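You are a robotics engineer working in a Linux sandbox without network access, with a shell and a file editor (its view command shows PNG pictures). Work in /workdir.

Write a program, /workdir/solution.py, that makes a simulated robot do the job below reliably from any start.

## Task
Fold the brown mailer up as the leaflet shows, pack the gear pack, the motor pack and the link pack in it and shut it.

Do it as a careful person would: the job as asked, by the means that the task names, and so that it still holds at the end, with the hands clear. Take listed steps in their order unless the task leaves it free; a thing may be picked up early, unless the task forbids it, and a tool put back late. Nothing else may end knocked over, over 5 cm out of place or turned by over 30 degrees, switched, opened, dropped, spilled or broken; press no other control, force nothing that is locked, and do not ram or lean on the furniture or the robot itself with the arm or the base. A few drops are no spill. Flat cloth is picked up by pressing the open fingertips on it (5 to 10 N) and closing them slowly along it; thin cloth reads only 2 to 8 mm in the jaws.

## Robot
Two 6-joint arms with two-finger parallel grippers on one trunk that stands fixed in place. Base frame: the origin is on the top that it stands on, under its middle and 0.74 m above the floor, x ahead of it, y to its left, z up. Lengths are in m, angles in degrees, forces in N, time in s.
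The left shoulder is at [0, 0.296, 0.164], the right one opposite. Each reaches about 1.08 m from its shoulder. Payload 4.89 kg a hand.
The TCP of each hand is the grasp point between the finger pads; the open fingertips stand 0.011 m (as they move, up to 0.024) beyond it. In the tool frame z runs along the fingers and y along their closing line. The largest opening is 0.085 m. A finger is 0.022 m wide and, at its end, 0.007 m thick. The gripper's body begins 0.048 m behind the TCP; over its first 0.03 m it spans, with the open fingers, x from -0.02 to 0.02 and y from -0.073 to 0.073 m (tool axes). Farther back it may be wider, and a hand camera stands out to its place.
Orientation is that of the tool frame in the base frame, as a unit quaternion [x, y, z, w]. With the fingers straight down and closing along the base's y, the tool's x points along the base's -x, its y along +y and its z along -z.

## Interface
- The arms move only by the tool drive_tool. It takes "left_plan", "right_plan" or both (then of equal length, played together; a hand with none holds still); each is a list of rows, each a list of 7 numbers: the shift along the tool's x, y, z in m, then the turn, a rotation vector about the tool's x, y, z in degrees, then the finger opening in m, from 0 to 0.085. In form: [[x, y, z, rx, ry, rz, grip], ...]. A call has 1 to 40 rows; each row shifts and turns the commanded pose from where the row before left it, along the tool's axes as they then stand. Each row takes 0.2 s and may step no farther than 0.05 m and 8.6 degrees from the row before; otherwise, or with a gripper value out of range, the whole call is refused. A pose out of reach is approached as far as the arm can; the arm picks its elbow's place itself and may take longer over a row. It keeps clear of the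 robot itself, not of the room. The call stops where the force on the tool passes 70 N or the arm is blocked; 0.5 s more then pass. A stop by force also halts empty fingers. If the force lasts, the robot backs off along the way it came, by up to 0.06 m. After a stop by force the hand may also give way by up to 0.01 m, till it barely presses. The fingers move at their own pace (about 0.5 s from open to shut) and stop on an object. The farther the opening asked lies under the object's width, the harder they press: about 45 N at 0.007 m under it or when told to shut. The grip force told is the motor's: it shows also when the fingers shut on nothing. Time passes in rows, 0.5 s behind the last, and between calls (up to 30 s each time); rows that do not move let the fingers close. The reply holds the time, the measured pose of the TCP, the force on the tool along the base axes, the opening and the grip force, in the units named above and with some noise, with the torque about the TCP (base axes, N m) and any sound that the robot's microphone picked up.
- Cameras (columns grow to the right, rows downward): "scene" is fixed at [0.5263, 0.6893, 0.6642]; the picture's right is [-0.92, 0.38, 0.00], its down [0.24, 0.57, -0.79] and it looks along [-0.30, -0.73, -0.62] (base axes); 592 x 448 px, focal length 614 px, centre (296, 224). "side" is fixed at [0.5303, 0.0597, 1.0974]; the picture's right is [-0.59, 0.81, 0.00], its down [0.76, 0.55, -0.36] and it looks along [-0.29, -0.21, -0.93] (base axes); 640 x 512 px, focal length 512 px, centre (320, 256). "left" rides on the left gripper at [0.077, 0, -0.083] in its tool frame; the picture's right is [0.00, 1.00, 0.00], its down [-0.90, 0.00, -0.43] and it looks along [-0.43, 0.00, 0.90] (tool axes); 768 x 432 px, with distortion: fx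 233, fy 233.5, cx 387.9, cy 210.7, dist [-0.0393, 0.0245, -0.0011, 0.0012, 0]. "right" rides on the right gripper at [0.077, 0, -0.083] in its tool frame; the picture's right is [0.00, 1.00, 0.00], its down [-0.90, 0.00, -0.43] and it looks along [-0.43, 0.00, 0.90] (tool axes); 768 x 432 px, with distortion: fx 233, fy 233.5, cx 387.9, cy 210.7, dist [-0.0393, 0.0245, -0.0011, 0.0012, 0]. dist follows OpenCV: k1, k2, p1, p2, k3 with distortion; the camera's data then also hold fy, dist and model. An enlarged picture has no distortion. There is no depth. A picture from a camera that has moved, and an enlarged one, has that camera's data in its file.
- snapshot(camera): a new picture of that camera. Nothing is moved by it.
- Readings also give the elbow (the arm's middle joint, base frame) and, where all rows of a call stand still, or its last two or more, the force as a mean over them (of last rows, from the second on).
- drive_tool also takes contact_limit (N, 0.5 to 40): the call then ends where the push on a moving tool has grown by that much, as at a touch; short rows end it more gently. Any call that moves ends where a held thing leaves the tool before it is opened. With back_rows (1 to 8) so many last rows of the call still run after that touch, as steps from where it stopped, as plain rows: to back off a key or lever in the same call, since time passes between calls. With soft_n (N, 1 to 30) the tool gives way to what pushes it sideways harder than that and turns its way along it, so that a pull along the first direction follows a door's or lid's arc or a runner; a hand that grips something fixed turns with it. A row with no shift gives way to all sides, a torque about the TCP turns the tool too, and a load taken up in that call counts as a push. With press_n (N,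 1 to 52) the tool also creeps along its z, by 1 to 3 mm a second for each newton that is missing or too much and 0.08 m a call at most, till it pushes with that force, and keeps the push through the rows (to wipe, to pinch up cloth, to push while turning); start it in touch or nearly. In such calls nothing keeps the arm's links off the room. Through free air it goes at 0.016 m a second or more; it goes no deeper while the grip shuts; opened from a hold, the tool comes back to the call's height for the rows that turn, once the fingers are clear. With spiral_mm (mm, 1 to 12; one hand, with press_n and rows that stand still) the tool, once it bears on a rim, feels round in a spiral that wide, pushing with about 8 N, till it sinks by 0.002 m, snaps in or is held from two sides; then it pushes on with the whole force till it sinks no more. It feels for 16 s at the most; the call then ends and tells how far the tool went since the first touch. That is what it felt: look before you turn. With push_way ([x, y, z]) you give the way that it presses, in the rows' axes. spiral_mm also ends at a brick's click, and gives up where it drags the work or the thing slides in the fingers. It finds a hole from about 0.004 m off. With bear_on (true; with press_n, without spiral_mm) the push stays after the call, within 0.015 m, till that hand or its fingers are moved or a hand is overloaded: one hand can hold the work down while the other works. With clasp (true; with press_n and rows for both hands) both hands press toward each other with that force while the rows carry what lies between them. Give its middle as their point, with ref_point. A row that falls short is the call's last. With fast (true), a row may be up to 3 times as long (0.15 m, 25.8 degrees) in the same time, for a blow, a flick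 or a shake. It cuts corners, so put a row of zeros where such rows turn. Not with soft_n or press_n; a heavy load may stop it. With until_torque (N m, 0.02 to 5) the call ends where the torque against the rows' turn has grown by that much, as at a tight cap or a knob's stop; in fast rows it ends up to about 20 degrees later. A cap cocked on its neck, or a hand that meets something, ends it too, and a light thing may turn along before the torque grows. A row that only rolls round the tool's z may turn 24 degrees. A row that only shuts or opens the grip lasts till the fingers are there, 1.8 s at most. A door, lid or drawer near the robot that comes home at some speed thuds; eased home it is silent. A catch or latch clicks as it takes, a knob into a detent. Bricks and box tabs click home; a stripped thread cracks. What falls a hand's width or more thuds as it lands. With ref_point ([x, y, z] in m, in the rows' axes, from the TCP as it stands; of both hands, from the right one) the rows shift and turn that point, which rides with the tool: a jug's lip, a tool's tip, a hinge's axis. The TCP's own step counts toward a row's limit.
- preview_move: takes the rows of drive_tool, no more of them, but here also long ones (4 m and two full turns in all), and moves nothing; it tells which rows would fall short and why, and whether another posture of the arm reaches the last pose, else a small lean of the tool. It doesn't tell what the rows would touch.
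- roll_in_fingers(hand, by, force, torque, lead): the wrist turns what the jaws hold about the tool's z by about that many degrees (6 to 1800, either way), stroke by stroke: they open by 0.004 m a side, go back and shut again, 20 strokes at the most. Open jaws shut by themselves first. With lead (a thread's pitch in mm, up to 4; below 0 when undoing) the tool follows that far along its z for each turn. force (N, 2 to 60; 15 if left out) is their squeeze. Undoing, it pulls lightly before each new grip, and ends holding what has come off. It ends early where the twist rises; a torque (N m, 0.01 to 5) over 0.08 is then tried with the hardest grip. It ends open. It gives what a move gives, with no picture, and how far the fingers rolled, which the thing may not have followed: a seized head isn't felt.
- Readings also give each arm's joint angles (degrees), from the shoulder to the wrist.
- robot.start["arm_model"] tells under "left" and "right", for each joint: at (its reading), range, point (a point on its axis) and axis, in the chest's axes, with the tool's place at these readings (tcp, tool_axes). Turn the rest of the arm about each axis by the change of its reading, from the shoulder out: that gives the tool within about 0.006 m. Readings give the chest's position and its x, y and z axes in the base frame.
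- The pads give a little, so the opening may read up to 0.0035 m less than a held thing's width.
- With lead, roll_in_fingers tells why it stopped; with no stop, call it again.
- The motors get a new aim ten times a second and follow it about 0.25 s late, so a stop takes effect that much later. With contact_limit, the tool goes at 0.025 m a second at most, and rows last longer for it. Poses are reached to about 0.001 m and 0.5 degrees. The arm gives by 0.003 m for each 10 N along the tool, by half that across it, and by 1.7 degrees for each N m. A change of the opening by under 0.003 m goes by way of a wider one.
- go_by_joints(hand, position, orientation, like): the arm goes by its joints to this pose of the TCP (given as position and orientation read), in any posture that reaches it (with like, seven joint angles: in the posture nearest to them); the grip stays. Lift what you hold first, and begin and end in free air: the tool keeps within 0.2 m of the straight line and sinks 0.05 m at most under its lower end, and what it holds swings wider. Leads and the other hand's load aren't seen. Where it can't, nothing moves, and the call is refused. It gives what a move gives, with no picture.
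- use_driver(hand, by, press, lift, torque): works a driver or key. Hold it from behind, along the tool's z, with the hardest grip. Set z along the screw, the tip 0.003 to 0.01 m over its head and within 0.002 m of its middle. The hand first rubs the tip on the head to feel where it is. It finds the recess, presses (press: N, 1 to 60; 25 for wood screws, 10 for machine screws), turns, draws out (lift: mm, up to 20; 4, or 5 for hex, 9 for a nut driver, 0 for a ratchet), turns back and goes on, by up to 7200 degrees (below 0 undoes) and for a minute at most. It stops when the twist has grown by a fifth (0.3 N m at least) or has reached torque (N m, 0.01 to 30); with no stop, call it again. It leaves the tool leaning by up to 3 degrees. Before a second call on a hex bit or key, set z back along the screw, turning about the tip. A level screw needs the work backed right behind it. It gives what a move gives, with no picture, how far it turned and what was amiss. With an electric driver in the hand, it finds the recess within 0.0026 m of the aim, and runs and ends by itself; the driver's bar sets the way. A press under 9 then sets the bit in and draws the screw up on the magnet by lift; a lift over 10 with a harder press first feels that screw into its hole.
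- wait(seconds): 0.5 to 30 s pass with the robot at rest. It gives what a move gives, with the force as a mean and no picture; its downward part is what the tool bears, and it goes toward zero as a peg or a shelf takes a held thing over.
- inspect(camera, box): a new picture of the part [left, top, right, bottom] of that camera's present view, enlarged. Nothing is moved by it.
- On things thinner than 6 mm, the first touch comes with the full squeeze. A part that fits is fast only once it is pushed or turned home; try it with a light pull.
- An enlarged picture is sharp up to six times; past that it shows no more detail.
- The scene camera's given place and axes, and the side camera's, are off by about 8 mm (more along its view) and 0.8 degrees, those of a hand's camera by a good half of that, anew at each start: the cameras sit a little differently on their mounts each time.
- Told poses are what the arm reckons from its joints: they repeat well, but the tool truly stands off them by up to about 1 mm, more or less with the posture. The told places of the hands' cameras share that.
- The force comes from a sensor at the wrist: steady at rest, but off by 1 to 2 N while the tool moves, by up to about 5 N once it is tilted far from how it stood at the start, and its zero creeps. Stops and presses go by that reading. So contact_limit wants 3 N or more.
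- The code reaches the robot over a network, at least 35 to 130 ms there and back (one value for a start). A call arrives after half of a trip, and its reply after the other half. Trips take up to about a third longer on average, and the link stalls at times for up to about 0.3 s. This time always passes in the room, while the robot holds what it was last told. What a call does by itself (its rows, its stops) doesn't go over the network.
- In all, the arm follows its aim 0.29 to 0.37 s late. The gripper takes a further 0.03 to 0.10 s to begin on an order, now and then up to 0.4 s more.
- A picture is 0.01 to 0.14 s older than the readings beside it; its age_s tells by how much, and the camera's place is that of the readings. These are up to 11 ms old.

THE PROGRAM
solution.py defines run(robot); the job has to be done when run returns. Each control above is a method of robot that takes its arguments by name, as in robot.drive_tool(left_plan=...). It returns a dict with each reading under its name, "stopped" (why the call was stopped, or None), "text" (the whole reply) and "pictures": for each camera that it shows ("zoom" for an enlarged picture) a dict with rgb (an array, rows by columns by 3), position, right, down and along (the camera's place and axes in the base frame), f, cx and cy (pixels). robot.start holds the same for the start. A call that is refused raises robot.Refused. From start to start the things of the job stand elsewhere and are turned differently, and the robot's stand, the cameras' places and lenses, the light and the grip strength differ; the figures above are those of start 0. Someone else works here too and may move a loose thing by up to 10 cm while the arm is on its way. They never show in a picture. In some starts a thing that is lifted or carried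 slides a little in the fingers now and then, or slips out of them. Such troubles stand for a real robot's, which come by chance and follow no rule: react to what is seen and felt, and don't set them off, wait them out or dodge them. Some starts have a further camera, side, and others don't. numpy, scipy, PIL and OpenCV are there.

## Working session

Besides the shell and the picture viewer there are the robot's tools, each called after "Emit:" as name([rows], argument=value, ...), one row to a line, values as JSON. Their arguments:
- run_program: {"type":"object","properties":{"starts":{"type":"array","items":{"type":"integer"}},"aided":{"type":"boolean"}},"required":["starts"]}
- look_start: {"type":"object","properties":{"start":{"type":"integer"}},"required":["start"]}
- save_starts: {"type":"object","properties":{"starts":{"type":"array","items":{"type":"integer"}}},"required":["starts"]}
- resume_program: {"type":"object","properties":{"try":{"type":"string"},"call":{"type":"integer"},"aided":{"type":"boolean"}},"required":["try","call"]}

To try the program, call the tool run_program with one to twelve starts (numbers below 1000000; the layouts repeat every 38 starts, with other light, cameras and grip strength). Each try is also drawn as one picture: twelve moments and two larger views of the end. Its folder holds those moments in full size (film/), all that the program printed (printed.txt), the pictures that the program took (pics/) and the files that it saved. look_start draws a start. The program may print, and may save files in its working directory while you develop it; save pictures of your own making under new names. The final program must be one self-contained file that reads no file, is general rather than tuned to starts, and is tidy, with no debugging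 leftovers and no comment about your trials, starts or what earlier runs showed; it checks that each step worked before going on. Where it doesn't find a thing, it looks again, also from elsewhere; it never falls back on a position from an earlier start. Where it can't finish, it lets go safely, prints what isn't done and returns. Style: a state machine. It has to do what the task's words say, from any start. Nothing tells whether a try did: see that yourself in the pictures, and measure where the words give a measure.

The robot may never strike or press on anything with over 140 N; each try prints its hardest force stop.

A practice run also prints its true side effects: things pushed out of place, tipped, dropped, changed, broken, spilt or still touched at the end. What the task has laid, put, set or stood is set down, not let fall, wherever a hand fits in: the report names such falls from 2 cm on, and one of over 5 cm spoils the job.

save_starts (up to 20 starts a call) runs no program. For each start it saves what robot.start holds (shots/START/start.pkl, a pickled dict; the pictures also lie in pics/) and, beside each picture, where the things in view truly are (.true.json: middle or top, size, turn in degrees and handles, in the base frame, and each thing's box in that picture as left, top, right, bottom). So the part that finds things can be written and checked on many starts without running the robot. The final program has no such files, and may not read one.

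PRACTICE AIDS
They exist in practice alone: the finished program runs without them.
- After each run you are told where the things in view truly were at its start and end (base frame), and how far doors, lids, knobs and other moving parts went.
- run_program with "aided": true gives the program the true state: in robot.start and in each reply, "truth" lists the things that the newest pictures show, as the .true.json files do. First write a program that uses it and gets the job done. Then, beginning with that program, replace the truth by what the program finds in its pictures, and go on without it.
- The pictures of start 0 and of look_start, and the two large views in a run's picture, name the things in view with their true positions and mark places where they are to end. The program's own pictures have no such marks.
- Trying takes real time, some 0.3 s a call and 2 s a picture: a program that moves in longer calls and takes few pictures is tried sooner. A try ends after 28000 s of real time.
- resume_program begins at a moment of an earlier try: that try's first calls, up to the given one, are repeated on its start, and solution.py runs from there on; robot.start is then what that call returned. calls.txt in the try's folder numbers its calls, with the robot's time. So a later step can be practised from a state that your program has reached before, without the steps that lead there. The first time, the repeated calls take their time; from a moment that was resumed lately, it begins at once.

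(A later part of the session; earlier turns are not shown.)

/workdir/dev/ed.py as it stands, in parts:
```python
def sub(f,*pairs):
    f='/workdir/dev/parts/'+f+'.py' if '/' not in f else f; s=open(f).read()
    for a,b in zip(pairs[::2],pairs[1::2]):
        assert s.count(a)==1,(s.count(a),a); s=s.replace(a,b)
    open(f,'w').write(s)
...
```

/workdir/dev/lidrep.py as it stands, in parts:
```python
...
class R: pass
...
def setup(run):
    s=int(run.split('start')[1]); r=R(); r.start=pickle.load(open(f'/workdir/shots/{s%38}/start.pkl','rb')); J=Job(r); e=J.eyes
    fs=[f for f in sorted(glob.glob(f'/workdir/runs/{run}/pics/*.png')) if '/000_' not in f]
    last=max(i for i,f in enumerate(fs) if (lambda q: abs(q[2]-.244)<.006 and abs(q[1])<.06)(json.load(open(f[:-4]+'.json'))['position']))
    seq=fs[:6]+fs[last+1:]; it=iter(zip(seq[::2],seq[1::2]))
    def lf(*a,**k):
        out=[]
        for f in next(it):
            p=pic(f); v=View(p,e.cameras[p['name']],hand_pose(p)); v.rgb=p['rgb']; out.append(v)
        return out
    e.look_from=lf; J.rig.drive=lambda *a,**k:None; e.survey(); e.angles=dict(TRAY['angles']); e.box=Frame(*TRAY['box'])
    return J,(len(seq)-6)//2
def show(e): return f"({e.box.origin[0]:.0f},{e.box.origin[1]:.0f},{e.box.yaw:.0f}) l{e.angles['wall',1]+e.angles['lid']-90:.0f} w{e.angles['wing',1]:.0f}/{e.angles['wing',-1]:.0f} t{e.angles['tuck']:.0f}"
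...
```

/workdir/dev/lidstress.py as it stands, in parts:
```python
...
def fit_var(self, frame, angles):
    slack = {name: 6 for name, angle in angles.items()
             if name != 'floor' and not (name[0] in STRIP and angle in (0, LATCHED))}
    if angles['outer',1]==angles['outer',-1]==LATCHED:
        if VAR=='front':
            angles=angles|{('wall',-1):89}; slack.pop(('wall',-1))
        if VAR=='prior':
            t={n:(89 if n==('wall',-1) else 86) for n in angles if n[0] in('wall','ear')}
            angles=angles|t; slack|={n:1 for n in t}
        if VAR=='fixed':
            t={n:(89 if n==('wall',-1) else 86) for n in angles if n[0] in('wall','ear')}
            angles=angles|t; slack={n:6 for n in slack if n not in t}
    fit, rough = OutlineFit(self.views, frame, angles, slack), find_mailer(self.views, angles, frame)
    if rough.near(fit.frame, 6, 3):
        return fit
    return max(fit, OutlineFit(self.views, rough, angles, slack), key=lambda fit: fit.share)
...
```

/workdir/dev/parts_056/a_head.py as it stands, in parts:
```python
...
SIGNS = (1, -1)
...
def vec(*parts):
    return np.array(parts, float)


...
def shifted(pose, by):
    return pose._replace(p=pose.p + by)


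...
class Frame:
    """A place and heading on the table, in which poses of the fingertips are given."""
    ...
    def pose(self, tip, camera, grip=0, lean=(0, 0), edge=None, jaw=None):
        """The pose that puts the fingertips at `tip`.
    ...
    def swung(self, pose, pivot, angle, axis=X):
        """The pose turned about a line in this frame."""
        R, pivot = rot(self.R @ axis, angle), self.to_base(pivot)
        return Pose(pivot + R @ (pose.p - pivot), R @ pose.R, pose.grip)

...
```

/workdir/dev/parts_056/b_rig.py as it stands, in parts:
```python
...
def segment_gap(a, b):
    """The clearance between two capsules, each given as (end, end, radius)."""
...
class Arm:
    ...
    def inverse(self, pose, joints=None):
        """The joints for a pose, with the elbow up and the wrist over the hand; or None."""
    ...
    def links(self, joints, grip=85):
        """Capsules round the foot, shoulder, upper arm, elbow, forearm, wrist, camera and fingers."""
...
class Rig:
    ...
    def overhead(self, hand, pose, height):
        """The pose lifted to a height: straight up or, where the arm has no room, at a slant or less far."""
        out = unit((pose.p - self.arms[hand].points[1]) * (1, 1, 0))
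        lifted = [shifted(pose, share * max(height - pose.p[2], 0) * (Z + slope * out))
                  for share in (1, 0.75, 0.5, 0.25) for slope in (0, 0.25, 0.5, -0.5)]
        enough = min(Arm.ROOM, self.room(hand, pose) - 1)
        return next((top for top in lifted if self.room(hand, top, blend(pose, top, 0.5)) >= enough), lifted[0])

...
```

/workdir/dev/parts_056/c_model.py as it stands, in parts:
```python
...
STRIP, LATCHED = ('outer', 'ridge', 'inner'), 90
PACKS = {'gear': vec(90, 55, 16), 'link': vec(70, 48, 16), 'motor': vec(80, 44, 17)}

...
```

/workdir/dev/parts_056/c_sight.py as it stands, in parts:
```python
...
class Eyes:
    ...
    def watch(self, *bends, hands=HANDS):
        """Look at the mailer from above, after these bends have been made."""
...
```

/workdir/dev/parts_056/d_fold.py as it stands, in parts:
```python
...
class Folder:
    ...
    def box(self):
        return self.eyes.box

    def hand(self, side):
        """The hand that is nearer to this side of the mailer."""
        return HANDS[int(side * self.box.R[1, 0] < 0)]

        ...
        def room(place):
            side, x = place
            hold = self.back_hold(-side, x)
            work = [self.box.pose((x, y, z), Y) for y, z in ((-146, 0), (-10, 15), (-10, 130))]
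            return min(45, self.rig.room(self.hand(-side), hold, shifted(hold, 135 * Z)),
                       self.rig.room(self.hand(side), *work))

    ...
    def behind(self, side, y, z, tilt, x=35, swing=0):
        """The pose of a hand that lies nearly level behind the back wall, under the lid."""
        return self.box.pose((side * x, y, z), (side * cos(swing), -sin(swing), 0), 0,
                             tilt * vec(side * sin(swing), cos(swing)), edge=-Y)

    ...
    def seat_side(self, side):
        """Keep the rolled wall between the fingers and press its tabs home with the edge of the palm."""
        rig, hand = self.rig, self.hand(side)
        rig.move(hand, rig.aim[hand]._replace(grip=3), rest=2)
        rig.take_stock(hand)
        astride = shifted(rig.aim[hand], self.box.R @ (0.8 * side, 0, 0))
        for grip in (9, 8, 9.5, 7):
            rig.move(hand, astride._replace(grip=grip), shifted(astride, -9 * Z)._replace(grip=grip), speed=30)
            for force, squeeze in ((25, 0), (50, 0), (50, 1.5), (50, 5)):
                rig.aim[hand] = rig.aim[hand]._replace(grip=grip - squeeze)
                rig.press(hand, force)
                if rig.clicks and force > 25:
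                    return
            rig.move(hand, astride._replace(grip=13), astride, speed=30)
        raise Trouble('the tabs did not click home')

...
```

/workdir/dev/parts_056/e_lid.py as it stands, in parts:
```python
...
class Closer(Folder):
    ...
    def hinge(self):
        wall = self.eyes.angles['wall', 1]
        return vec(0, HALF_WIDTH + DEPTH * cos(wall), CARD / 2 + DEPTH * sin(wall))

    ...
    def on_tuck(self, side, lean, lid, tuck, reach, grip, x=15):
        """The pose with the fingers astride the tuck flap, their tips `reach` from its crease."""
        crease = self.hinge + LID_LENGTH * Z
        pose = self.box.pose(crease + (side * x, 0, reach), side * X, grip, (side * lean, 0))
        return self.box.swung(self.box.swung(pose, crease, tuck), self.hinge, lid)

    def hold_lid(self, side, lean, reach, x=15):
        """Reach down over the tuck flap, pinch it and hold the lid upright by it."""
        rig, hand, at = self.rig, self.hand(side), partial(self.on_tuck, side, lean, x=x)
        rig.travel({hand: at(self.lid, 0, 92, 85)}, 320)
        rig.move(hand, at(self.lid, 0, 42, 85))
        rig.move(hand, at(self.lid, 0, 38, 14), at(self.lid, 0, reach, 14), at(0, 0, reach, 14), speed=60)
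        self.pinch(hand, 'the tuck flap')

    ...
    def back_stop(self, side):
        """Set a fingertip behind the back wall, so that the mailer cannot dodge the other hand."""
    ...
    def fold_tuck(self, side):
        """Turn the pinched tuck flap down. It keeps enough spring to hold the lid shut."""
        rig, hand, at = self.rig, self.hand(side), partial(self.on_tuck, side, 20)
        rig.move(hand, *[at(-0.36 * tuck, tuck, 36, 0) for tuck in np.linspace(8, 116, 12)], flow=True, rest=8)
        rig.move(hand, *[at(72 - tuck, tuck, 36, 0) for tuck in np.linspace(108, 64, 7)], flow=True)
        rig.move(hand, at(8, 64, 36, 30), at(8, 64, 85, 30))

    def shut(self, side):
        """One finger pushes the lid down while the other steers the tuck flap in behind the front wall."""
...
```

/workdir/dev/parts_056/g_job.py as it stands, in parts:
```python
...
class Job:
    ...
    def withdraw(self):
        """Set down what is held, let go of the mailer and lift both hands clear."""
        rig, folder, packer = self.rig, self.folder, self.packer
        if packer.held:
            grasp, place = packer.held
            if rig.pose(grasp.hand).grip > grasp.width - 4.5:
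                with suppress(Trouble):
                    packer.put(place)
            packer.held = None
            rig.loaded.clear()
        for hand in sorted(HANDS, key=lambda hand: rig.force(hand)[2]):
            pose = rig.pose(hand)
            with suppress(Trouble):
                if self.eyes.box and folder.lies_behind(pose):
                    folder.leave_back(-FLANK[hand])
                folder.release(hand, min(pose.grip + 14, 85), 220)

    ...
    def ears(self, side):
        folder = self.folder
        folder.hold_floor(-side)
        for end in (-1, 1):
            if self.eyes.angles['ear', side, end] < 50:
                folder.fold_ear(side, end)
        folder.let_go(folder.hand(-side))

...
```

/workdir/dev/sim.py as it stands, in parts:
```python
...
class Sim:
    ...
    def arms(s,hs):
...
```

View /tmp/a.png

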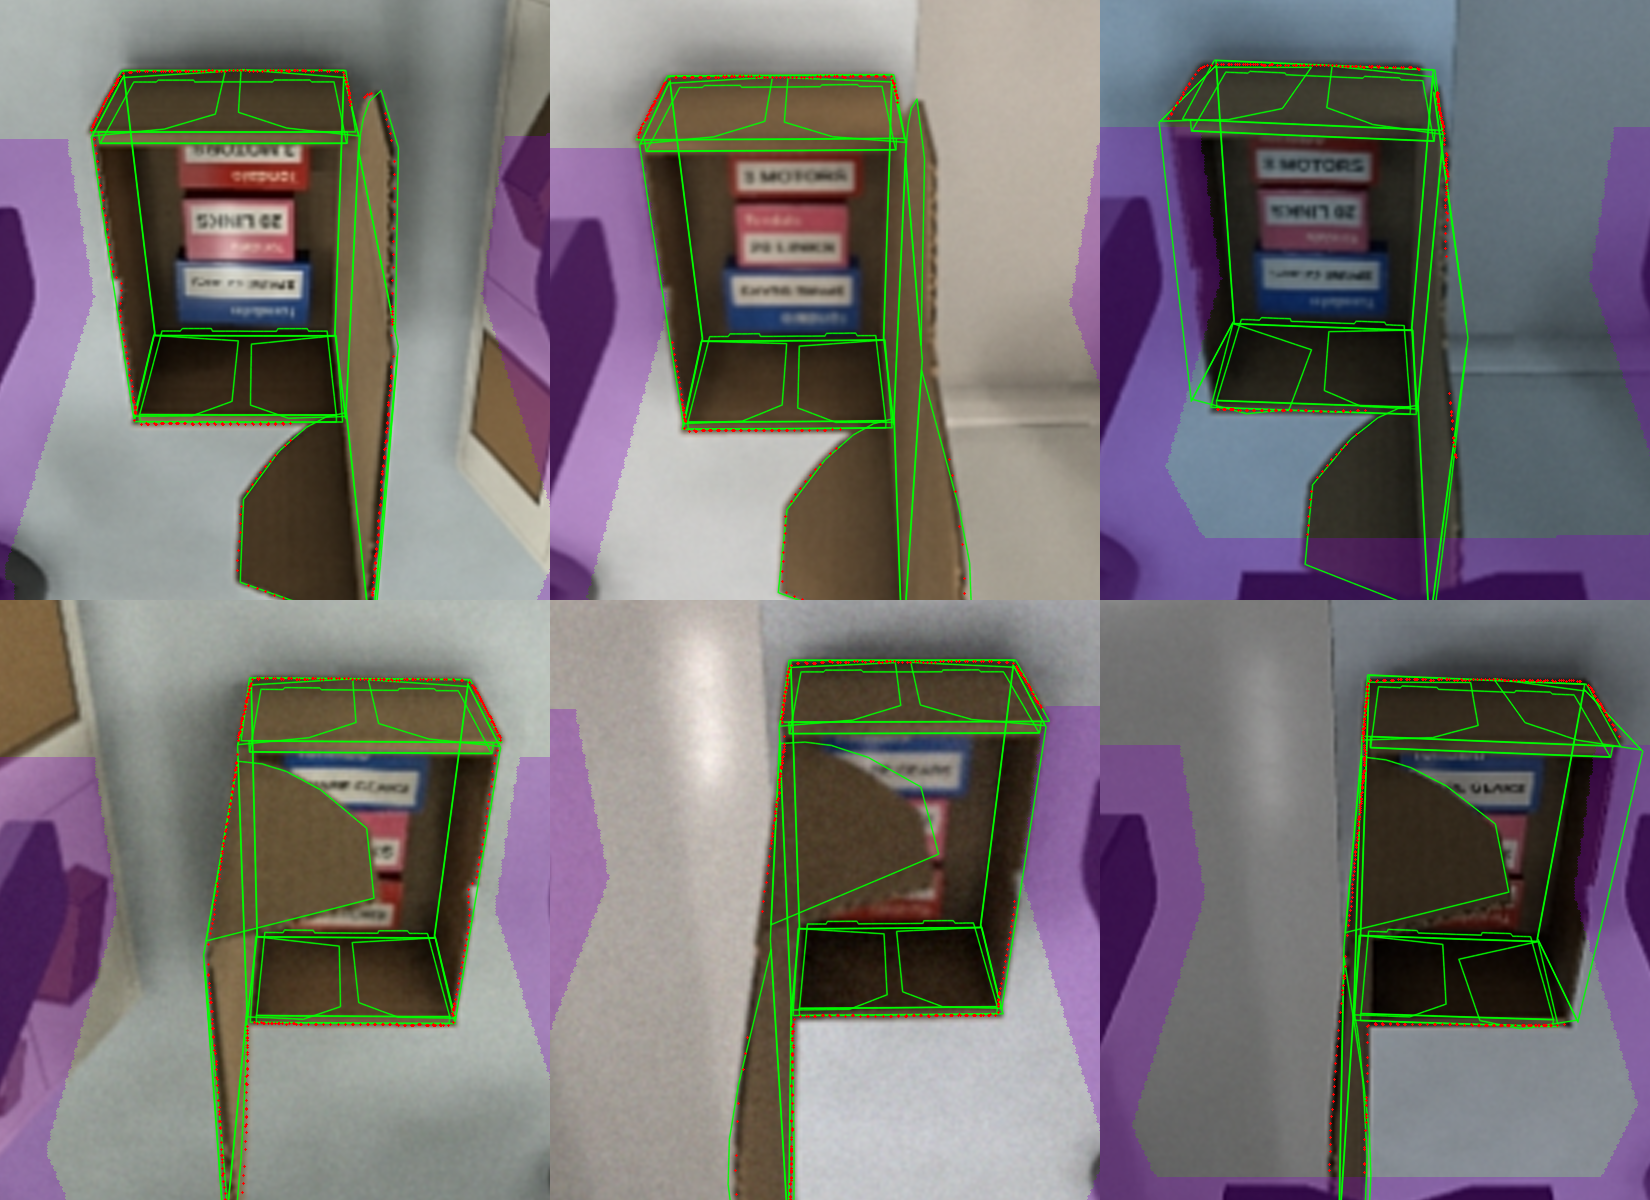

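```bash
cd /workdir && sed -i 's/^TRAY=/TRAY0=/; s/dict(TRAY\[/dict(TRAY0[/; s/\*TRAY\[/*TRAY0[/' dev/lidrep.py && PYTHONPATH=dev python3 - <<'E'
from ed import *
sub('c_model',"""PACKS = {""","""# The angles at which the latched side walls hold the other two walls and their ears.
TRAY = {('wall', -1): 89, ('wall', 1): 86} | {('ear', side, end): 86 for side in SIGNS for end in SIGNS}
PACKS = {""")
sub('c_sight',"""angle in (0, LATCHED))}
""","""angle in (0, LATCHED))}
        if all(angles['outer', side] == LATCHED for side in SIGNS):
            angles, slack = angles | TRAY, slack | dict.fromkeys(TRAY, 1)
""")
sub('g_job',"min(pose.grip + 14, 85), 220)","min(pose.grip + 14, 85), 300)")
E
grep -n "def release" -A12 dev/parts/d_fold.py; grep -n "def let_go" -A10 dev/parts/d_fold.py; sed -n 1,125p dev/parts/d_fold.py
cat > /tmp/v7.py <<'E'
__name__='x'
exec(open('/workdir/dev/lidrep.py').read())
J,n=setup('056_start471'); S=State; e=J.eyes
for k,st in enumerate([None,S.LID]+[S.RIGHT_WING]*3+[S.LEFT_WING]):
    e.watch(*(J.states[st][1] if st else [])); print(show(e))
F=J.folder; rig=J.rig
def poses():
    rec=[]
    rig.travel=lambda g,over:[rec.append((h,p,'t')) for h,p in g.items()]
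    rig.move=lambda h,*ps,**k:[rec.append((h,p,'m')) for p in ps]
    F.push=lambda *a:0; F.let_go=lambda *a:0; F.pinch=lambda *a:0
    F.back_stop(-1); L=rec[-1][1]; rec.clear()
    F.hold_lid(1,20,36); F.fold_tuck(1); k=len(rec); F.shut(1)
    return L,[p for h,p,_ in rec],k
for b in ((325,0,-90),(325,0,-85),(328,3,-92),(325,11,-95),(335,0,-90),(315,0,-90)):
    e.box=Frame(*b); L0,P,k=poses(); al,ar=rig.arms['left'],rig.arms['right']
    RL=[ar.links(ar.inverse(p),p.grip) for p in P]
    print(b,'R room tuck',round(min(rig.room('right',p) for p in P[:k])),'shut',round(min(rig.room('right',p) for p in P[k:])))
    for sw,dx in ((0,0),(6,0),(10,0),(15,0),(0,-15),(8,-5)):
        L=e.box.swung(L0,vec(0,F.hinge[1]+2,60),sw,Z); L=shifted(L,e.box.R@(dx,0,0)); q=al.inverse(L); ll=al.links(q,0)
        G=[min((segment_gap(a,c),i,j) for i,a in enumerate(ll) for j,c in enumerate(r)) for r in RL]
        print('    ',sw,dx,'L room',round(rig.room('left',L)),'gap tuck',np.round(min(G[:k])),'shut',np.round(min(G[k:])),np.round(q))
E
python3 /tmp/v7.py
```

```text
205:    def release(self, hand, grip=30, height=150):
206-        self.rig.take_stock(hand)
207-        self.rig.move(hand, self.rig.aim[hand]._replace(grip=grip))
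208-        self.let_go(hand, height)
209-
210-    def hold_front(self, side):
211-        """Hold the floor down just behind the front wall, clear of the back wall's sweep."""
212-        self.hold_down(self.hand(side), self.box.pose((side * 48, -39, 3), -Y, 60), 35)
213-
214-    def behind(self, side, y, z, tilt, x=35, swing=0):
215-        """The pose of a hand that lies nearly level behind the back wall, under the lid."""
216-        return self.box.pose((side * x, y, z), (side * cos(swing), -sin(swing), 0), 0,
217-                             tilt * vec(side * sin(swing), cos(swing)), edge=-Y)
37:    def let_go(self, hand, height=150):
38-        self.rig.take_stock(hand)
39-        aim = self.rig.aim[hand]
40-        self.rig.move(hand, self.rig.overhead(hand, aim, max(height, aim.p[2] + 10)), speed=200)
41-
42-    def rub_up(self, hand, rim, inward, camera, bite):
43-        """Find the rim of a flat panel with the side of a fingertip, rub it up and let it go.
44-
45-        The hand aims `bite` deeper than the rim, so that the arm's give keeps the fingertip pressed on it.
46-        The panel is left with enough of a crease for the fingertip to get under it.
47-        """
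# ---------------------------------------------------------------- folding

class Folder:
    """The strokes that fold the mailer."""

    SETTING_ROWS = 22
    # How far the hand leans that pushes the front wall up, and how far the mailer may be off its place.
    FRONT_LEAN, LEEWAY = 40, (20, 8)
    PIVOT, SPAN = vec(0, 57, 0), block((630, 120, 0))

    # For each angle of an ear: the hand's lean outward and backward, the bearing of its camera, and
    # its tip's height and distance from the crease. A push high up would tip the ear's wall.
    EAR_STROKES = {
        1: ((10, 52, 10, -90, 17, 50), (50, 44, 6, -90, 16, 48), (90, 40, 3, -90, 15, 43),
            (125, 36, -3, -90, 14, 45), (152, 28, -16, -80, 12, 50)),
        -1: ((-45, -11, -11, -115, 22, 50), (0, -3, -15, -90, 17, 50), (45, 10, -11, -45, 16, 50),
             (90, 15, 0, 0, 16, 50), (125, 13, 11, 24, 14, 50), (152, 8, 20, 36, 11, 50))}

    def __init__(self, rig, eyes):
        self.rig, self.eyes = rig, eyes

    @property
    def box(self):
        return self.eyes.box

    def hand(self, side):
        """The hand that is nearer to this side of the mailer."""
        return HANDS[int(side * self.box.R[1, 0] < 0)]

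    def hold_down(self, hand, pose, force=30, over=150):
        self.rig.travel({hand: shifted(pose, 30 * Z)}, over)
        self.rig.move(hand, shifted(pose, 2 * Z))
        self.rig.press(hand, force)
        if self.rig.force(hand)[2] < force / 2 or abs(self.rig.pose(hand).p[2] - pose.p[2]) > 6:
            raise Trouble('the holding hand does not bear on the card')

    def let_go(self, hand, height=150):
        self.rig.take_stock(hand)
        aim = self.rig.aim[hand]
        self.rig.move(hand, self.rig.overhead(hand, aim, max(height, aim.p[2] + 10)), speed=200)

    def rub_up(self, hand, rim, inward, camera, bite):
        """Find the rim of a flat panel with the side of a fingertip, rub it up and let it go.

        The hand aims `bite` deeper than the rim, so that the arm's give keeps the fingertip pressed on it.
        The panel is left with enough of a crease for the fingertip to get under it.
        """
        rig, box = self.rig, self.box

        def at(point):
            return box.pose(point, camera, edge=inward)

        # The table's level is felt through the card, for the rim may lie at or beyond the table's edge.
        rig.move(hand, at(rim + 10 * inward + 25 * Z), at(rim + 26 * inward + 8 * Z))
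        rig.move(hand, at(rim + 26 * inward), speed=8, contact_limit=4)
        level = np.clip(box.tip(rig.pose(hand))[2] - CARD, -1.5, 1.5)
        rig.move(hand, at(rim + 20 * inward + 12 * Z), at(rim - 7 * inward + 12 * Z), at(rim - 7 * inward + level * Z),
                 speed=50)
        for _ in range(4):
            rig.move(hand, at(rim + 5 * inward + level * Z), speed=8, contact_limit=7)
            touch = vec(*box.tip(rig.pose(hand), edge=inward)[:2], level + 0.2)
            rig.move(hand, at(touch + 2 * inward), speed=10)
            firm = (box.tip(rig.pose(hand), edge=inward) - touch) @ inward < 0.9 and self.push(hand, inward) > 2.5
            if firm and (rim - touch) @ inward < 4:
                break
            level += 0.6 if firm else 0.2
        else:
            return False, rim
        arc = [touch + (bite + np.interp(a, (0, 6, 30), (-1, 0, 0.4))) * inward
               + DEPTH * ((1 - cos(a)) * inward + sin(a) * Z) for a in np.linspace(0, 52, 14)]
        rig.move(hand, at(arc[0]), speed=10)
        rig.move(hand, *map(at, arc[1:]), speed=50, flow=True, rest=5)
        held = self.push(hand, inward) > 2.5
        rig.move(hand, at(arc[-1] - 45 * inward), at(rim - 20 * inward + 25 * Z))
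        return held, touch

    def pry(self, hand, rim, inward, camera):
        """Where the rim slipped off early: slide one finger under it and bend the panel farther."""
        def at(ahead, height, flip=1):
            return self.box.pose(rim + ahead * inward + height * Z, flip * camera, 45, -42 * inward[:2], jaw=-inward)

        if self.rig.room(hand, at(-25, 45)) < min(Arm.ROOM, self.rig.room(hand, at(-25, 45, -1))):
            camera = -camera
        if self.rig.room(hand, at(-25, 45)) < 0:
            raise Trouble('the rim slipped off the fingertip')
        self.rig.travel({hand: at(-18, 30)}, 70)
        self.rig.move(hand, at(-12, 6))
        if self.rig.move(hand, at(12, 6), speed=20, contact_limit=9):
            self.rig.move(hand, at(-18, 30))
            raise Trouble('the finger did not get under the rim')
        self.rig.move(hand, at(21, 20), at(28, 35), at(37, 45), speed=60, flow=True, rest=6)
        self.rig.move(hand, at(-25, 45))

    def push(self, hand, way):
        """How hard a hand pushes along a direction of the mailer's frame."""
        return -self.rig.force(hand) @ self.box.R @ way

    def scoop(self, hinge, inward, camera, lean):
        """Poses that bring a leaning fingertip under a raised rim and on to the panel's face."""
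        def at(angle, tilt, depth, back=0):
            rim = hinge - (DEPTH * cos(angle) + 1.5 * sin(angle) + back) * inward + DEPTH * sin(angle) * Z
            return self.box.pose(rim + depth * (sin(tilt) * inward - cos(tilt) * Z), camera, 0,
                                 -tilt * inward[:2], edge=inward)

        return [at(20, 0.6 * lean, 14, 18), at(20, 0.6 * lean, 14), at(35, 0.875 * lean, 17), at(50, lean, 19)]

    def wall_point(self, end, x, angle, radius=58):
        """A point on the outside of the front or back wall when that is folded so far."""
        return vec(x, end * (HALF_WIDTH + radius * cos(angle) + 1.5 * sin(angle)),
                   1.5 + radius * sin(angle) - 1.5 * cos(angle))

    def crease_wall(self, hand, at):
        """Push a wall nearly flat on the floor, give the crease time to set and let it come back."""
        self.rig.move(hand, *map(at, np.linspace(70, 169, 16)), speed=60, flow=True, rest=self.SETTING_ROWS)
        self.rig.move(hand, *map(at, np.linspace(169, 72, 12)), speed=80, flow=True)

    def back_hold(self, side, x):
        """The hold on the flat blank astride the back wall's crease, while the other hand works at `x`."""
        return self.box.pose((x + side * 105, 66, 3), side * X, 85, (side * 6, 0), edge=side * X)

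    def front_place(self):
        """The side whose hand raises the front wall, and where along the wall, so that both arms have room."""
        def room(place):
            side, x = place
            hold = self.back_hold(-side, x)
(327,5,269) l-50 w-1/-1 t2
(326,4,270) l5 w1/0 t-0
(324,4,270) l-0 w90/-0 t-1
(324,4,270) l-0 w90/-1 t-1
(325,10,265) l-1 w90/1 t-2
(325,10,265) l0 w89/89 t-4
(325, 0, -90) R room tuck 33 shut 73
     0 0 L room 66 gap tuck [33. 10.  9.] shut [10. 10. 10.] [ 25.  54.  65.  46.  66. -83.]
     6 0 L room 70 gap tuck [35. 10.  9.] shut [10. 10. 10.] [ 23.  52.  69.  49.  62. -82.]
     10 0 L room 69 gap tuck [36. 10.  9.] shut [11. 10. 10.] [ 21.  51.  73.  51.  60. -81.]
     15 0 L room 68 gap tuck [38. 10.  9.] shut [11. 10. 10.] [ 20.  49.  76.  53.  57. -80.]
     0 -15 L room 70 gap tuck [38. 10.  9.] shut [12. 10. 10.] [ 24.  53.  67.  47.  67. -84.]
     8 -5 L room 70 gap tuck [37. 10.  9.] shut [11. 10. 10.] [ 22.  51.  72.  50.  61. -82.]
(325, 0, -85) R room tuck 45 shut 74
     0 0 L room 71 gap tuck [33. 10.  9.] shut [10. 10. 10.] [ 23.  52.  70.  49.  63. -82.]
     6 0 L room 69 gap tuck [35. 10.  9.] shut [10. 10. 10.] [ 21.  50.  74.  52.  60. -81.]
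     10 0 L room 69 gap tuck [36. 10.  9.] shut [11. 10. 10.] [ 19.  48.  77.  54.  57. -80.]
     15 0 L room 68 gap tuck [38. 10.  9.] shut [11. 10. 10.] [ 18.  46.  81.  56.  54. -79.]
     0 -15 L room 71 gap tuck [38. 10.  9.] shut [12. 10. 10.] [ 21.  51.  72.  50.  65. -83.]
     8 -5 L room 69 gap tuck [37. 10.  9.] shut [11. 10. 10.] [ 20.  49.  76.  53.  59. -81.]
(328, 3, -92) R room tuck 28 shut 73
     0 0 L room 62 gap tuck [33. 10.  9.] shut [10. 10. 10.] [ 25.  55.  63.  45.  68. -84.]
     6 0 L room 71 gap tuck [35. 10.  9.] shut [10. 10. 10.] [ 23.  53.  67.  47.  64. -82.]
     10 0 L room 70 gap tuck [36. 10.  9.] shut [11. 10. 10.] [ 22.  52.  70.  49.  61. -82.]
     15 0 L room 69 gap tuck [38. 10.  9.] shut [11. 10. 10.] [ 20.  50.  74.  52.  58. -80.]
     0 -15 L room 66 gap tuck [38. 10.  9.] shut [12. 10. 10.] [ 24.  54.  65.  46.  69. -84.]
     8 -5 L room 70 gap tuck [37. 10.  9.] shut [11. 10. 10.] [ 22.  52.  70.  49.  63. -82.]
(325, 11, -95) R room tuck 15 shut 72
     0 0 L room 61 gap tuck [33. 10.  9.] shut [10. 10. 10.] [ 26.  56.  62.  44.  70. -84.]
     6 0 L room 69 gap tuck [35. 10.  9.] shut [10. 10. 10.] [ 24.  54.  66.  47.  66. -83.]
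     10 0 L room 71 gap tuck [36. 10.  9.] shut [11. 10. 10.] [ 23.  52.  69.  49.  63. -82.]
     15 0 L room 70 gap tuck [38. 10.  9.] shut [11. 10. 10.] [ 21.  50.  73.  51.  60. -81.]
     0 -15 L room 65 gap tuck [38. 10.  9.] shut [12. 10. 10.] [ 25.  55.  64.  45.  71. -85.]
     8 -5 L room 71 gap tuck [37. 10.  9.] shut [11. 10. 10.] [ 23.  53.  68.  48.  65. -83.]
(335, 0, -90) R room tuck 36 shut 73
     0 0 L room 61 gap tuck [33. 10.  9.] shut [10. 10. 10.] [ 24.  56.  63.  45.  67. -83.]
     6 0 L room 70 gap tuck [35. 10.  9.] shut [10. 10. 10.] [ 22.  53.  67.  48.  63. -82.]
     10 0 L room 70 gap tuck [36. 10.  9.] shut [11. 10. 10.] [ 21.  52.  70.  50.  60. -81.]
     15 0 L room 69 gap tuck [38. 10.  9.] shut [11. 10. 10.] [ 19.  50.  74.  52.  57. -80.]
     0 -15 L room 66 gap tuck [38. 10.  9.] shut [12. 10. 10.] [ 23.  54.  65.  46.  68. -84.]
     8 -5 L room 70 gap tuck [37. 10.  9.] shut [11. 10. 10.] [ 21.  52.  70.  49.  62. -82.]
(315, 0, -90) R room tuck 30 shut 73
     0 0 L room 70 gap tuck [33. 10.  9.] shut [10. 10. 10.] [ 25.  53.  67.  47.  66. -83.]
     6 0 L room 70 gap tuck [35. 10.  9.] shut [10. 10. 10.] [ 23.  51.  72.  50.  62. -82.]
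     10 0 L room 69 gap tuck [36. 10.  9.] shut [11. 10. 10.] [ 22.  50.  75.  52.  60. -81.]
     15 0 L room 68 gap tuck [38. 10.  9.] shut [11. 10. 10.] [ 20.  48.  78.  54.  56. -80.]
     0 -15 L room 72 gap tuck [38. 10.  9.] shut [12. 10. 10.] [ 24.  52.  69.  48.  67. -83.]
     8 -5 L room 70 gap tuck [37. 10.  9.] shut [11. 10. 10.] [ 22.  50.  74.  51.  61. -82.]
```

```bash
cd /workdir && sed -i 's/for j,c in enumerate(r)) for r in RL\]/for j,c in enumerate(r) if min(i,j)<9) for r in RL]/; s/^    e.watch(\*(J.states\[st\]\[1\] if st else \[\])); print(show(e))/    e.watch(*(J.states[st][1] if st else []))/' /tmp/v7.py && python3 /tmp/v7.py | cut -c1-75
```

```text
(325, 0, -90) R room tuck 33 shut 73
     0 0 L room 66 gap tuck [69.  7.  9.] shut [37.  3.  7.] [ 25.  54.  65
     6 0 L room 70 gap tuck [71.  7.  9.] shut [44.  7. 10.] [ 23.  52.  69
     10 0 L room 69 gap tuck [72.  7.  9.] shut [44.  7. 10.] [ 21.  51.  7
     15 0 L room 68 gap tuck [75.  7.  9.] shut [46.  7. 10.] [ 20.  49.  7
     0 -15 L room 70 gap tuck [72.  7.  9.] shut [44.  6.  7.] [ 24.  53.  
     8 -5 L room 70 gap tuck [73.  7.  9.] shut [45.  7. 10.] [ 22.  51.  7
(325, 0, -85) R room tuck 45 shut 74
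     0 0 L room 71 gap tuck [68.  7.  9.] shut [42.  6.  7.] [ 23.  52.  70
     6 0 L room 69 gap tuck [71.  7.  9.] shut [44.  7. 10.] [ 21.  50.  74
     10 0 L room 69 gap tuck [72.  7.  9.] shut [44.  7. 10.] [ 19.  48.  7
     15 0 L room 68 gap tuck [75.  7.  9.] shut [46.  7. 10.] [ 18.  46.  8
     0 -15 L room 71 gap tuck [72.  7.  9.] shut [44.  7. 10.] [ 21.  51.  
     8 -5 L room 69 gap tuck [73.  7.  9.] shut [45.  7. 10.] [ 20.  49.  7
(328, 3, -92) R room tuck 28 shut 73
     0 0 L room 62 gap tuck [69.  7.  9.] shut [29.  3.  6.] [ 25.  55.  63
     6 0 L room 71 gap tuck [71.  7.  9.] shut [41.  3.  7.] [ 23.  53.  67
     10 0 L room 70 gap tuck [72.  7.  9.] shut [44.  7. 10.] [ 22.  52.  7
     15 0 L room 69 gap tuck [75.  7.  9.] shut [46.  7. 10.] [ 20.  50.  7
     0 -15 L room 66 gap tuck [72.  7.  9.] shut [36.  3.  7.] [ 24.  54.  
     8 -5 L room 70 gap tuck [73.  7.  9.] shut [45.  7. 10.] [ 22.  52.  7
(325, 11, -95) R room tuck 15 shut 72
     0 0 L room 61 gap tuck [69.  7.  9.] shut [15.  3.  7.] [ 26.  56.  62
     6 0 L room 69 gap tuck [71.  7.  9.] shut [27.  3.  7.] [ 24.  54.  66
     10 0 L room 71 gap tuck [73.  7.  9.] shut [36.  3.  7.] [ 23.  52.  6
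     15 0 L room 70 gap tuck [75.  7.  9.] shut [46.  7. 10.] [ 21.  50.  7
     0 -15 L room 65 gap tuck [72.  7.  9.] shut [22.  3.  7.] [ 25.  55.  
     8 -5 L room 71 gap tuck [73.  7.  9.] shut [34.  3.  7.] [ 23.  53.  6
(335, 0, -90) R room tuck 36 shut 73
     0 0 L room 61 gap tuck [69.  7.  9.] shut [36.  3.  6.] [ 24.  56.  63
     6 0 L room 70 gap tuck [71.  7.  9.] shut [44.  7. 10.] [ 22.  53.  67
     10 0 L room 70 gap tuck [72.  7.  9.] shut [44.  7. 10.] [ 21.  52.  7
     15 0 L room 69 gap tuck [75.  7.  9.] shut [46.  7. 10.] [ 19.  50.  7
     0 -15 L room 66 gap tuck [72.  7.  9.] shut [43.  3.  7.] [ 23.  54.  
     8 -5 L room 70 gap tuck [73.  7.  9.] shut [45.  7. 10.] [ 21.  52.  7
(315, 0, -90) R room tuck 30 shut 73
     0 0 L room 70 gap tuck [69.  7.  9.] shut [39.  3.  7.] [ 25.  53.  67
     6 0 L room 70 gap tuck [71.  7.  9.] shut [44.  7. 10.] [ 23.  51.  72
     10 0 L room 69 gap tuck [72.  7.  9.] shut [44.  7. 10.] [ 22.  50.  7
     15 0 L room 68 gap tuck [75.  7.  9.] shut [46.  7. 10.] [ 20.  48.  7
     0 -15 L room 72 gap tuck [72.  7.  9.] shut [44.  6.  7.] [ 24.  52.  
     8 -5 L room 70 gap tuck [73.  7.  9.] shut [45.  7. 10.] [ 22.  50.  7
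```

```bash
cd /workdir && PYTHONPATH=dev python3 - <<'E'
from ed import *
sub('e_lid','''        rig, hand = self.rig, self.hand(side)

        def at(x, y, z):
            return self.box.pose((side * x, y, z), side * X, 0, (0, 75), edge=-Y)
''','''        rig, hand = self.rig, self.hand(side)

        def at(x, y, z):
            return self.behind(side, y, z, 75, x, swing=10)
''')
E
sed -n 125,260p dev/parts/d_fold.py
cat > /tmp/v8.py <<'E'
exec(open('/tmp/v7.py').read().split('for b in')[0])
def parts(arm,q,grip):
    links=arm.links(q,grip); g={}
    g['mast']=min(segment_gap(a,b) for a,b in product(links[4:],arm.MAST))
    g['base']=min(segment_gap(a,b) for a,b in product(links[5:],links[:3]))
    g['fore']=min((segment_gap(a,links[4]),i+7) for i,a in enumerate(links[7:]))[0]
    g['lim']=20+2*np.min(np.c_[q-arm.limits[:,0],arm.limits[:,1]-q])
    return {k:round(v) for k,v in g.items()}
ar=rig.arms['right']
for b in ((325,0,-90),(325,11,-95),(325,0,-97)):
    e.box=Frame(*b); L0,P,k=poses()
    i=int(np.argmin([rig.room('right',p) for p in P[:k]])); q=ar.inverse(P[i]); print(b,i,k,parts(ar,q,P[i].grip),np.round(q),[round(rig.room('right',p)) for p in P[:k]])
E
python3 /tmp/v8.py
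```

```text
            hold = self.back_hold(-side, x)
            work = [self.box.pose((x, y, z), Y) for y, z in ((-146, 0), (-10, 15), (-10, 130))]
            return min(45, self.rig.room(self.hand(-side), hold, shifted(hold, 135 * Z)),
                       self.rig.room(self.hand(side), *work))

        return max(((side, side * x) for x in (45, 75, 27) for side in SIGNS), key=room)

    def on_front(self, x, angle):
        lean = np.interp(angle, (70, 150), (self.FRONT_LEAN - 2, 4))
        return self.box.pose(self.wall_point(-1, x, angle, 55), Y, 0, (0, -lean), edge=Y)

    def raise_front(self):
        side, x = self.front_place()
        rig, box, hand = self.rig, self.box, self.hand(side)
        self.hold_down(other(hand), self.back_hold(-side, x), 40)
        self.eyes.confirm(hand)
        hinge = vec(x, -HALF_WIDTH, 0)
        scoop, rim = self.scoop(hinge, Y, Y, self.FRONT_LEAN), hinge - DEPTH * Y
        rig.travel({hand: box.pose(rim + (0, -25, 40), Y)}, 120)
        raised = self.eyes.angles['wall', -1] > 18
        if not raised:
            raised, rim = self.rub_up(hand, rim, Y, Y, 4.6)
        if not raised:
            self.pry(hand, rim, Y, side * X)
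            rig.travel({hand: scoop[0]}, 70)
        rig.move(hand, *scoop, speed=60)
        self.crease_wall(hand, partial(self.on_front, x))
        self.let_go(hand)
        self.let_go(other(hand))

    def pinch(self, hand, what):
        self.rig.move(hand, regrip(self.rig.aim[hand], 0), rest=2)
        if not 0.8 < self.rig.pose(hand).grip < 6:
            raise Trouble(f'the fingers did not close on {what}')

    def place(self):
        """Where the mailer is folded: lid outward, over the table's edge."""
        ahead = min(325, self.eyes.edge - 55)
        # Nearer to the robot, the right arm runs out of room first.
        return Frame(ahead, (325 - ahead) / 2, -90)

    def route(self, box, goal):
        """The frames by which the mailer gets to a place: out from the mast first, and then round."""
        start, end = box.to_base(self.PIVOT), goal.to_base(self.PIVOT)
        turn = (goal.yaw - box.yaw + 60) % 360 - 60
        course = [(start + (end - start) * share, box.yaw) for share in np.linspace(0, 1, 8)]
        course += [(end, box.yaw + turn * share) for share in np.linspace(0, 1, 31)[1:]]
        return [Frame(*(centre - rot(Z, yaw) @ self.PIVOT)[:2], yaw) for centre, yaw in course]

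    def sweep(self):
        """Solids over the parts of the table that the mailer and the hands will need."""
        box, place, shape = self.box, self.place(), mailer_shape({('wall', -1): 90})
        solids = [frame.to_base(panel) for frame in self.route(box, place) for panel in shape]
        return [*solids, *map(box.to_base, mailer_shape({})), place.to_base(self.SPAN)]

    def slide(self):
        """Take the mailer by its front wall and slide it along its route. The right hand keeps hold."""
        def at(box, grip=0):
            return box.pose((78 - 28 * (self.eyes.angles['ear', 1, -1] > 30), -HALF_WIDTH, 48), X, grip, (8, 0))

        route = self.route(self.box, self.place())
        self.rig.make_way('right')
        self.rig.travel({'right': shifted(at(self.box, 36), 45 * Z)}, 130)
        self.rig.move('right', at(self.box, 36))
        self.pinch('right', 'the front wall')
        try:
            self.rig.move('right', *map(at, route), speed=120, flow=True)
        finally:
            self.eyes.box = min(route, key=lambda box: distance(at(box), self.rig.pose('right')))

    def out_of_place(self):
        return not self.box.near(self.place(), *self.LEEWAY) or self.eyes.edge - self.box.origin[0] < 49

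    def fetch_back(self):
        """Slide the open mailer back to where the arms have room, should it have crept away."""
        if self.out_of_place():
            self.slide()
            self.release('right')
            self.eyes.watch()

    def release(self, hand, grip=30, height=150):
        self.rig.take_stock(hand)
        self.rig.move(hand, self.rig.aim[hand]._replace(grip=grip))
        self.let_go(hand, height)

    def hold_front(self, side):
        """Hold the floor down just behind the front wall, clear of the back wall's sweep."""
        self.hold_down(self.hand(side), self.box.pose((side * 48, -39, 3), -Y, 60), 35)

    def behind(self, side, y, z, tilt, x=35, swing=0):
        """The pose of a hand that lies nearly level behind the back wall, under the lid."""
        return self.box.pose((side * x, y, z), (side * cos(swing), -sin(swing), 0), 0,
                             tilt * vec(side * sin(swing), cos(swing)), edge=-Y)

    def on_back(self, side, angle, x=35):
        return self.behind(side, *self.wall_point(1, 0, angle)[1:], np.interp(angle, (70, 150), (78, 42)), x)

    def raise_back(self):
        """Slide the lid over the table's edge, come up under it and push the back wall over."""
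        rig, under = self.rig, partial(self.behind, 1)
        self.slide()
        self.eyes.watch(hands=['left'])
        self.hold_front(-1)
        self.release('right')
        rig.travel({'right': under(305, 40, 66, 118, 55)}, 130)
        rig.move('right', under(305, -80, 66, 118, 55), under(280, -80, 66, 62, 55), speed=200)
        rig.move('right', under(268, 0, 72, 60, 55), under(250, 60, 82, 58, 50), under(222, 102, 88, 52, 35),
                 under(200, 88, 88, 45, 15), under(160, 60, 86, 38, 5), under(122, 42, 80), self.on_back(1, 70),
                 flow=True)
        self.crease_wall('right', partial(self.on_back, 1))
        rig.move('right', under(200, 55, 78, 60), under(230, 60, 78, 250), speed=200)
        rig.move('right', self.box.pose((280, 150, 90), X, 0, (0, 35)), self.box.pose((250, 0, 110), X - Y),
                 speed=300, turn=100, fast=True, flow=True)
        self.let_go('left')

    def hold_floor(self, side):
        """Hold the floor down between the walls, out of the way of work on the other side."""
        self.hold_down(self.hand(side), self.box.pose((side * 66, 0, 3), side * X, 30, (side * 5, 0), edge=side * X))

    def ear_pose(self, side, end, angle):
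        angles, *columns = np.transpose(self.EAR_STROKES[end])
        out, back, camera, height, radius = (np.interp(angle, angles, column) for column in columns)
        ear = vec(side * cos(angle), -end * sin(angle), 0)
        pose = self.box.pose(vec(side * 105, end * HALF_WIDTH, height) + radius * ear,
                             (side * cos(camera), sin(camera), 0), 0, (side * out, back))
        face = self.box.R @ (side * sin(angle), end * cos(angle), 0)
        return shifted(pose, face * (1.5 + np.abs(face @ pose.R) @ (11, 7, 0)))

    def fold_ear(self, side, end, goal=152):
        rig, box, hand = self.rig, self.box, self.hand(side)
        start = -30 if end > 0 else -62
        stroke = [self.ear_pose(side, end, angle) for angle in np.linspace(start, goal, 24)]
        if end > 0:
            entry = [shifted(stroke[0], box.R @ (side * x, 38, z)) for x, z in ((50, 10), (0, 0))]
        else:
            entry = [shifted(stroke[0], z * Z) for z in (55, 0)]
(325, 0, -90) 25 26 {'mast': 52, 'base': 131, 'fore': 33, 'lim': 51} [ 65.  14. 145. 225. 132. -68.] [74, 74, 74, 74, 73, 74, 75, 76, 77, 78, 77, 72, 67, 63, 61, 59, 51, 55, 55, 56, 56, 55, 52, 47, 47, 33]
(325, 11, -95) 25 26 {'mast': 15, 'base': 156, 'fore': 18, 'lim': 60} [ 69.  16. 140. 219. 140. -62.] [74, 74, 74, 74, 74, 75, 76, 77, 78, 77, 77, 75, 70, 66, 61, 59, 51, 54, 53, 49, 45, 40, 35, 31, 31, 15]
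(325, 0, -97) 25 26 {'mast': 15, 'base': 153, 'fore': 14, 'lim': 59} [ 69.  15. 140. 217. 142. -61.] [74, 74, 74, 74, 74, 75, 76, 77, 78, 77, 76, 72, 68, 64, 58, 56, 49, 53, 49, 45, 41, 36, 32, 27, 27, 14]
```

```bash
cd /workdir && cat > /tmp/v9.py <<'E'
exec(open('/tmp/v8.py').read().split('for b in (')[0])
for b in ((325,0,-84),(325,0,-90),(325,11,-95),(325,0,-98),(305,10,-90),(305,10,-95)):
    e.box=Frame(*b); print(b)
    for lean,reach in ((20,36),(20,85),(20,78),(28,85),(35,85),(12,85)):
        p=F.on_tuck(1,lean,8,64,reach,30); q=ar.inverse(p); top=rig.overhead('right',p,290)
        print('   ',lean,reach,parts(ar,q,30),np.round(q),'top',round(rig.room('right',top)),np.round(top.p-p.p))
E
python3 /tmp/v9.py; grep -n "" runs/056_start471/calls.txt | tail -75 | cut -c1-170 | head -40
```

```text
(325, 0, -84)
    20 36 {'mast': 102, 'base': 104, 'fore': 55, 'lim': 46} [ 52.  17. 147. 235. 114. -76.] top 52 [ 0.  0. 70.]
    20 85 {'mast': 84, 'base': 107, 'fore': 53, 'lim': 43} [ 60.  12. 148. 230. 122. -73.] top 48 [ 0.  0. 55.]
    20 78 {'mast': 86, 'base': 106, 'fore': 55, 'lim': 44} [ 59.  12. 148. 231. 120. -73.] top 49 [ 0.  0. 57.]
    28 85 {'mast': 119, 'base': 73, 'fore': 54, 'lim': 34} [ 52.  11. 153. 237. 106. -77.] top 40 [ 0.  0. 55.]
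    35 85 {'mast': 146, 'base': 47, 'fore': 46, 'lim': 27} [ 43.  11. 156. 243.  91. -79.] top 33 [ 0.  0. 56.]
    12 85 {'mast': 45, 'base': 134, 'fore': 30, 'lim': 52} [ 66.  13. 144. 222. 134. -68.] top 30 [ 0.  0. 54.]
(325, 0, -90)
    20 36 {'mast': 74, 'base': 123, 'fore': 47, 'lim': 52} [ 57.  18. 144. 231. 124. -72.] top 48 [ 0.  0. 70.]
    20 85 {'mast': 52, 'base': 131, 'fore': 33, 'lim': 51} [ 65.  14. 145. 225. 132. -68.] top 33 [ 0.  0. 55.]
    20 78 {'mast': 55, 'base': 131, 'fore': 35, 'lim': 51} [ 64.  14. 145. 226. 131. -69.] top 35 [ 0.  0. 57.]
    28 85 {'mast': 90, 'base': 97, 'fore': 54, 'lim': 42} [ 59.  13. 149. 234. 119. -72.] top 47 [ 0.  0. 55.]
    35 85 {'mast': 120, 'base': 66, 'fore': 52, 'lim': 34} [ 52.  13. 153. 240. 105. -75.] top 39 [ 0.  0. 56.]
    12 85 {'mast': 12, 'base': 152, 'fore': 14, 'lim': 60} [ 69.  14. 140. 214. 143. -61.] top 12 [ 0.  0. 54.]
(325, 11, -95)
    20 36 {'mast': 43, 'base': 150, 'fore': 31, 'lim': 60} [ 61.  19. 140. 226. 133. -67.] top 31 [ 0.  0. 70.]
    20 85 {'mast': 15, 'base': 156, 'fore': 18, 'lim': 60} [ 69.  16. 140. 219. 140. -62.] top 15 [ 0.  0. 55.]
    20 78 {'mast': 18, 'base': 156, 'fore': 20, 'lim': 60} [ 68.  16. 140. 220. 139. -63.] top 18 [ 0.  0. 57.]
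    28 85 {'mast': 55, 'base': 127, 'fore': 38, 'lim': 52} [ 65.  15. 144. 229. 129. -68.] top 38 [ 0.  0. 55.]
    35 85 {'mast': 87, 'base': 96, 'fore': 53, 'lim': 44} [ 59.  15. 148. 237. 117. -72.] top 48 [ 0.  0. 56.]
    12 85 {'mast': -24, 'base': 173, 'fore': 2, 'lim': 61} [ 72.  16. 136. 205. 149. -54.] top -24 [ 0.  0. 54.]
(325, 0, -98)
    20 36 {'mast': 38, 'base': 153, 'fore': 24, 'lim': 60} [ 62.  19. 140. 224. 136. -65.] top 25 [ 0.  0. 70.]
    20 85 {'mast': 9, 'base': 156, 'fore': 12, 'lim': 61} [ 70.  15. 140. 216. 143. -60.] top 9 [ 0.  0. 55.]
    20 78 {'mast': 12, 'base': 156, 'fore': 13, 'lim': 60} [ 69.  16. 140. 217. 142. -60.] top 12 [ 0.  0. 57.]
    28 85 {'mast': 49, 'base': 132, 'fore': 30, 'lim': 52} [ 66.  15. 144. 227. 133. -66.] top 31 [ 0.  0. 55.]
    35 85 {'mast': 82, 'base': 99, 'fore': 51, 'lim': 44} [ 61.  15. 148. 236. 121. -70.] top 49 [ 0.  0. 56.]
    12 85 {'mast': -30, 'base': 171, 'fore': -4, 'lim': 56} [ 73.  15. 136. 200. 152. -49.] top -30 [ 0.  0. 54.]
(305, 10, -90)
    20 36 {'mast': 54, 'base': 131, 'fore': 39, 'lim': 54} [ 61.  18. 143. 229. 128. -70.] top 40 [ 0.  0. 70.]
    20 85 {'mast': 36, 'base': 138, 'fore': 25, 'lim': 54} [ 70.  14. 143. 223. 136. -65.] top 26 [ 0.  0. 55.]
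    20 78 {'mast': 38, 'base': 138, 'fore': 27, 'lim': 53} [ 68.  15. 143. 224. 135. -66.] top 28 [ 0.  0. 57.]
    28 85 {'mast': 72, 'base': 107, 'fore': 48, 'lim': 45} [ 64.  13. 148. 232. 123. -71.] top 48 [ 0.  0. 55.]
    35 85 {'mast': 100, 'base': 75, 'fore': 53, 'lim': 37} [ 58.  13. 152. 239. 110. -74.] top 42 [ 0.  0. 56.]
    12 85 {'mast': -2, 'base': 157, 'fore': 8, 'lim': 62} [ 73.  14. 139. 211. 146. -58.] top -2 [ 0.  0. 54.]
(305, 10, -95)
    20 36 {'mast': 31, 'base': 150, 'fore': 25, 'lim': 59} [ 64.  19. 140. 225. 136. -66.] top 26 [ 0.  0. 70.]
    20 85 {'mast': 11, 'base': 153, 'fore': 13, 'lim': 60} [ 72.  15. 140. 217. 143. -60.] top 10 [ 0.  0. 55.]
    20 78 {'mast': 13, 'base': 153, 'fore': 14, 'lim': 59} [ 71.  16. 140. 218. 142. -61.] top 13 [ 0.  0. 57.]
    28 85 {'mast': 47, 'base': 129, 'fore': 31, 'lim': 51} [ 68.  15. 145. 228. 132. -67.] top 32 [ 0.  0. 55.]
    35 85 {'mast': 78, 'base': 96, 'fore': 52, 'lim': 43} [ 63.  15. 148. 236. 120. -71.] top 48 [ 0.  0. 56.]
    12 85 {'mast': -28, 'base': 169, 'fore': -3, 'lim': 56} [ 75.  15. 136. 201. 152. -50.] top -28 [ 0.  0. 54.]
357:357 692.6 s drive_tool
358:358 693.7 s drive_tool
359:359 694.9 s drive_tool
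360:360 697.4 s drive_tool
361:361 697.5 s snapshot
362:362 697.6 s snapshot
363:363 700.8 s drive_tool
364:364 702.6 s drive_tool
365:365 704.1 s drive_tool
366:366 707.1 s drive_tool
367:367 711.3 s drive_tool
368:368 712.9 s drive_tool
369:369 713.8 s drive_tool
370:370 714.8 s drive_tool
371:371 715.7 s drive_tool
372:372 720.9 s drive_tool
373:373 722.7 s drive_tool
374:374 723.8 s drive_tool
375:375 725.2 s drive_tool
376:376 726.4 s drive_tool
377:377 727.5 s drive_tool
378:378 730.0 s drive_tool
379:379 730.1 s snapshot
380:380 730.3 s snapshot
381:381 732.8 s drive_tool
382:382 734.6 s drive_tool
383:383 736.1 s drive_tool
384:384 740.0 s drive_tool
385:385 744.1 s drive_tool
386:386 745.7 s drive_tool
387:387 746.6 s drive_tool
388:388 747.6 s drive_tool
389:389 748.6 s drive_tool
390:390 753.7 s drive_tool
391:391 755.2 s drive_tool
392:392 756.4 s drive_tool
393:393 757.9 s drive_tool
394:394 759.1 s drive_tool
395:395 760.2 s drive_tool
396:396 761.8 s drive_tool
```

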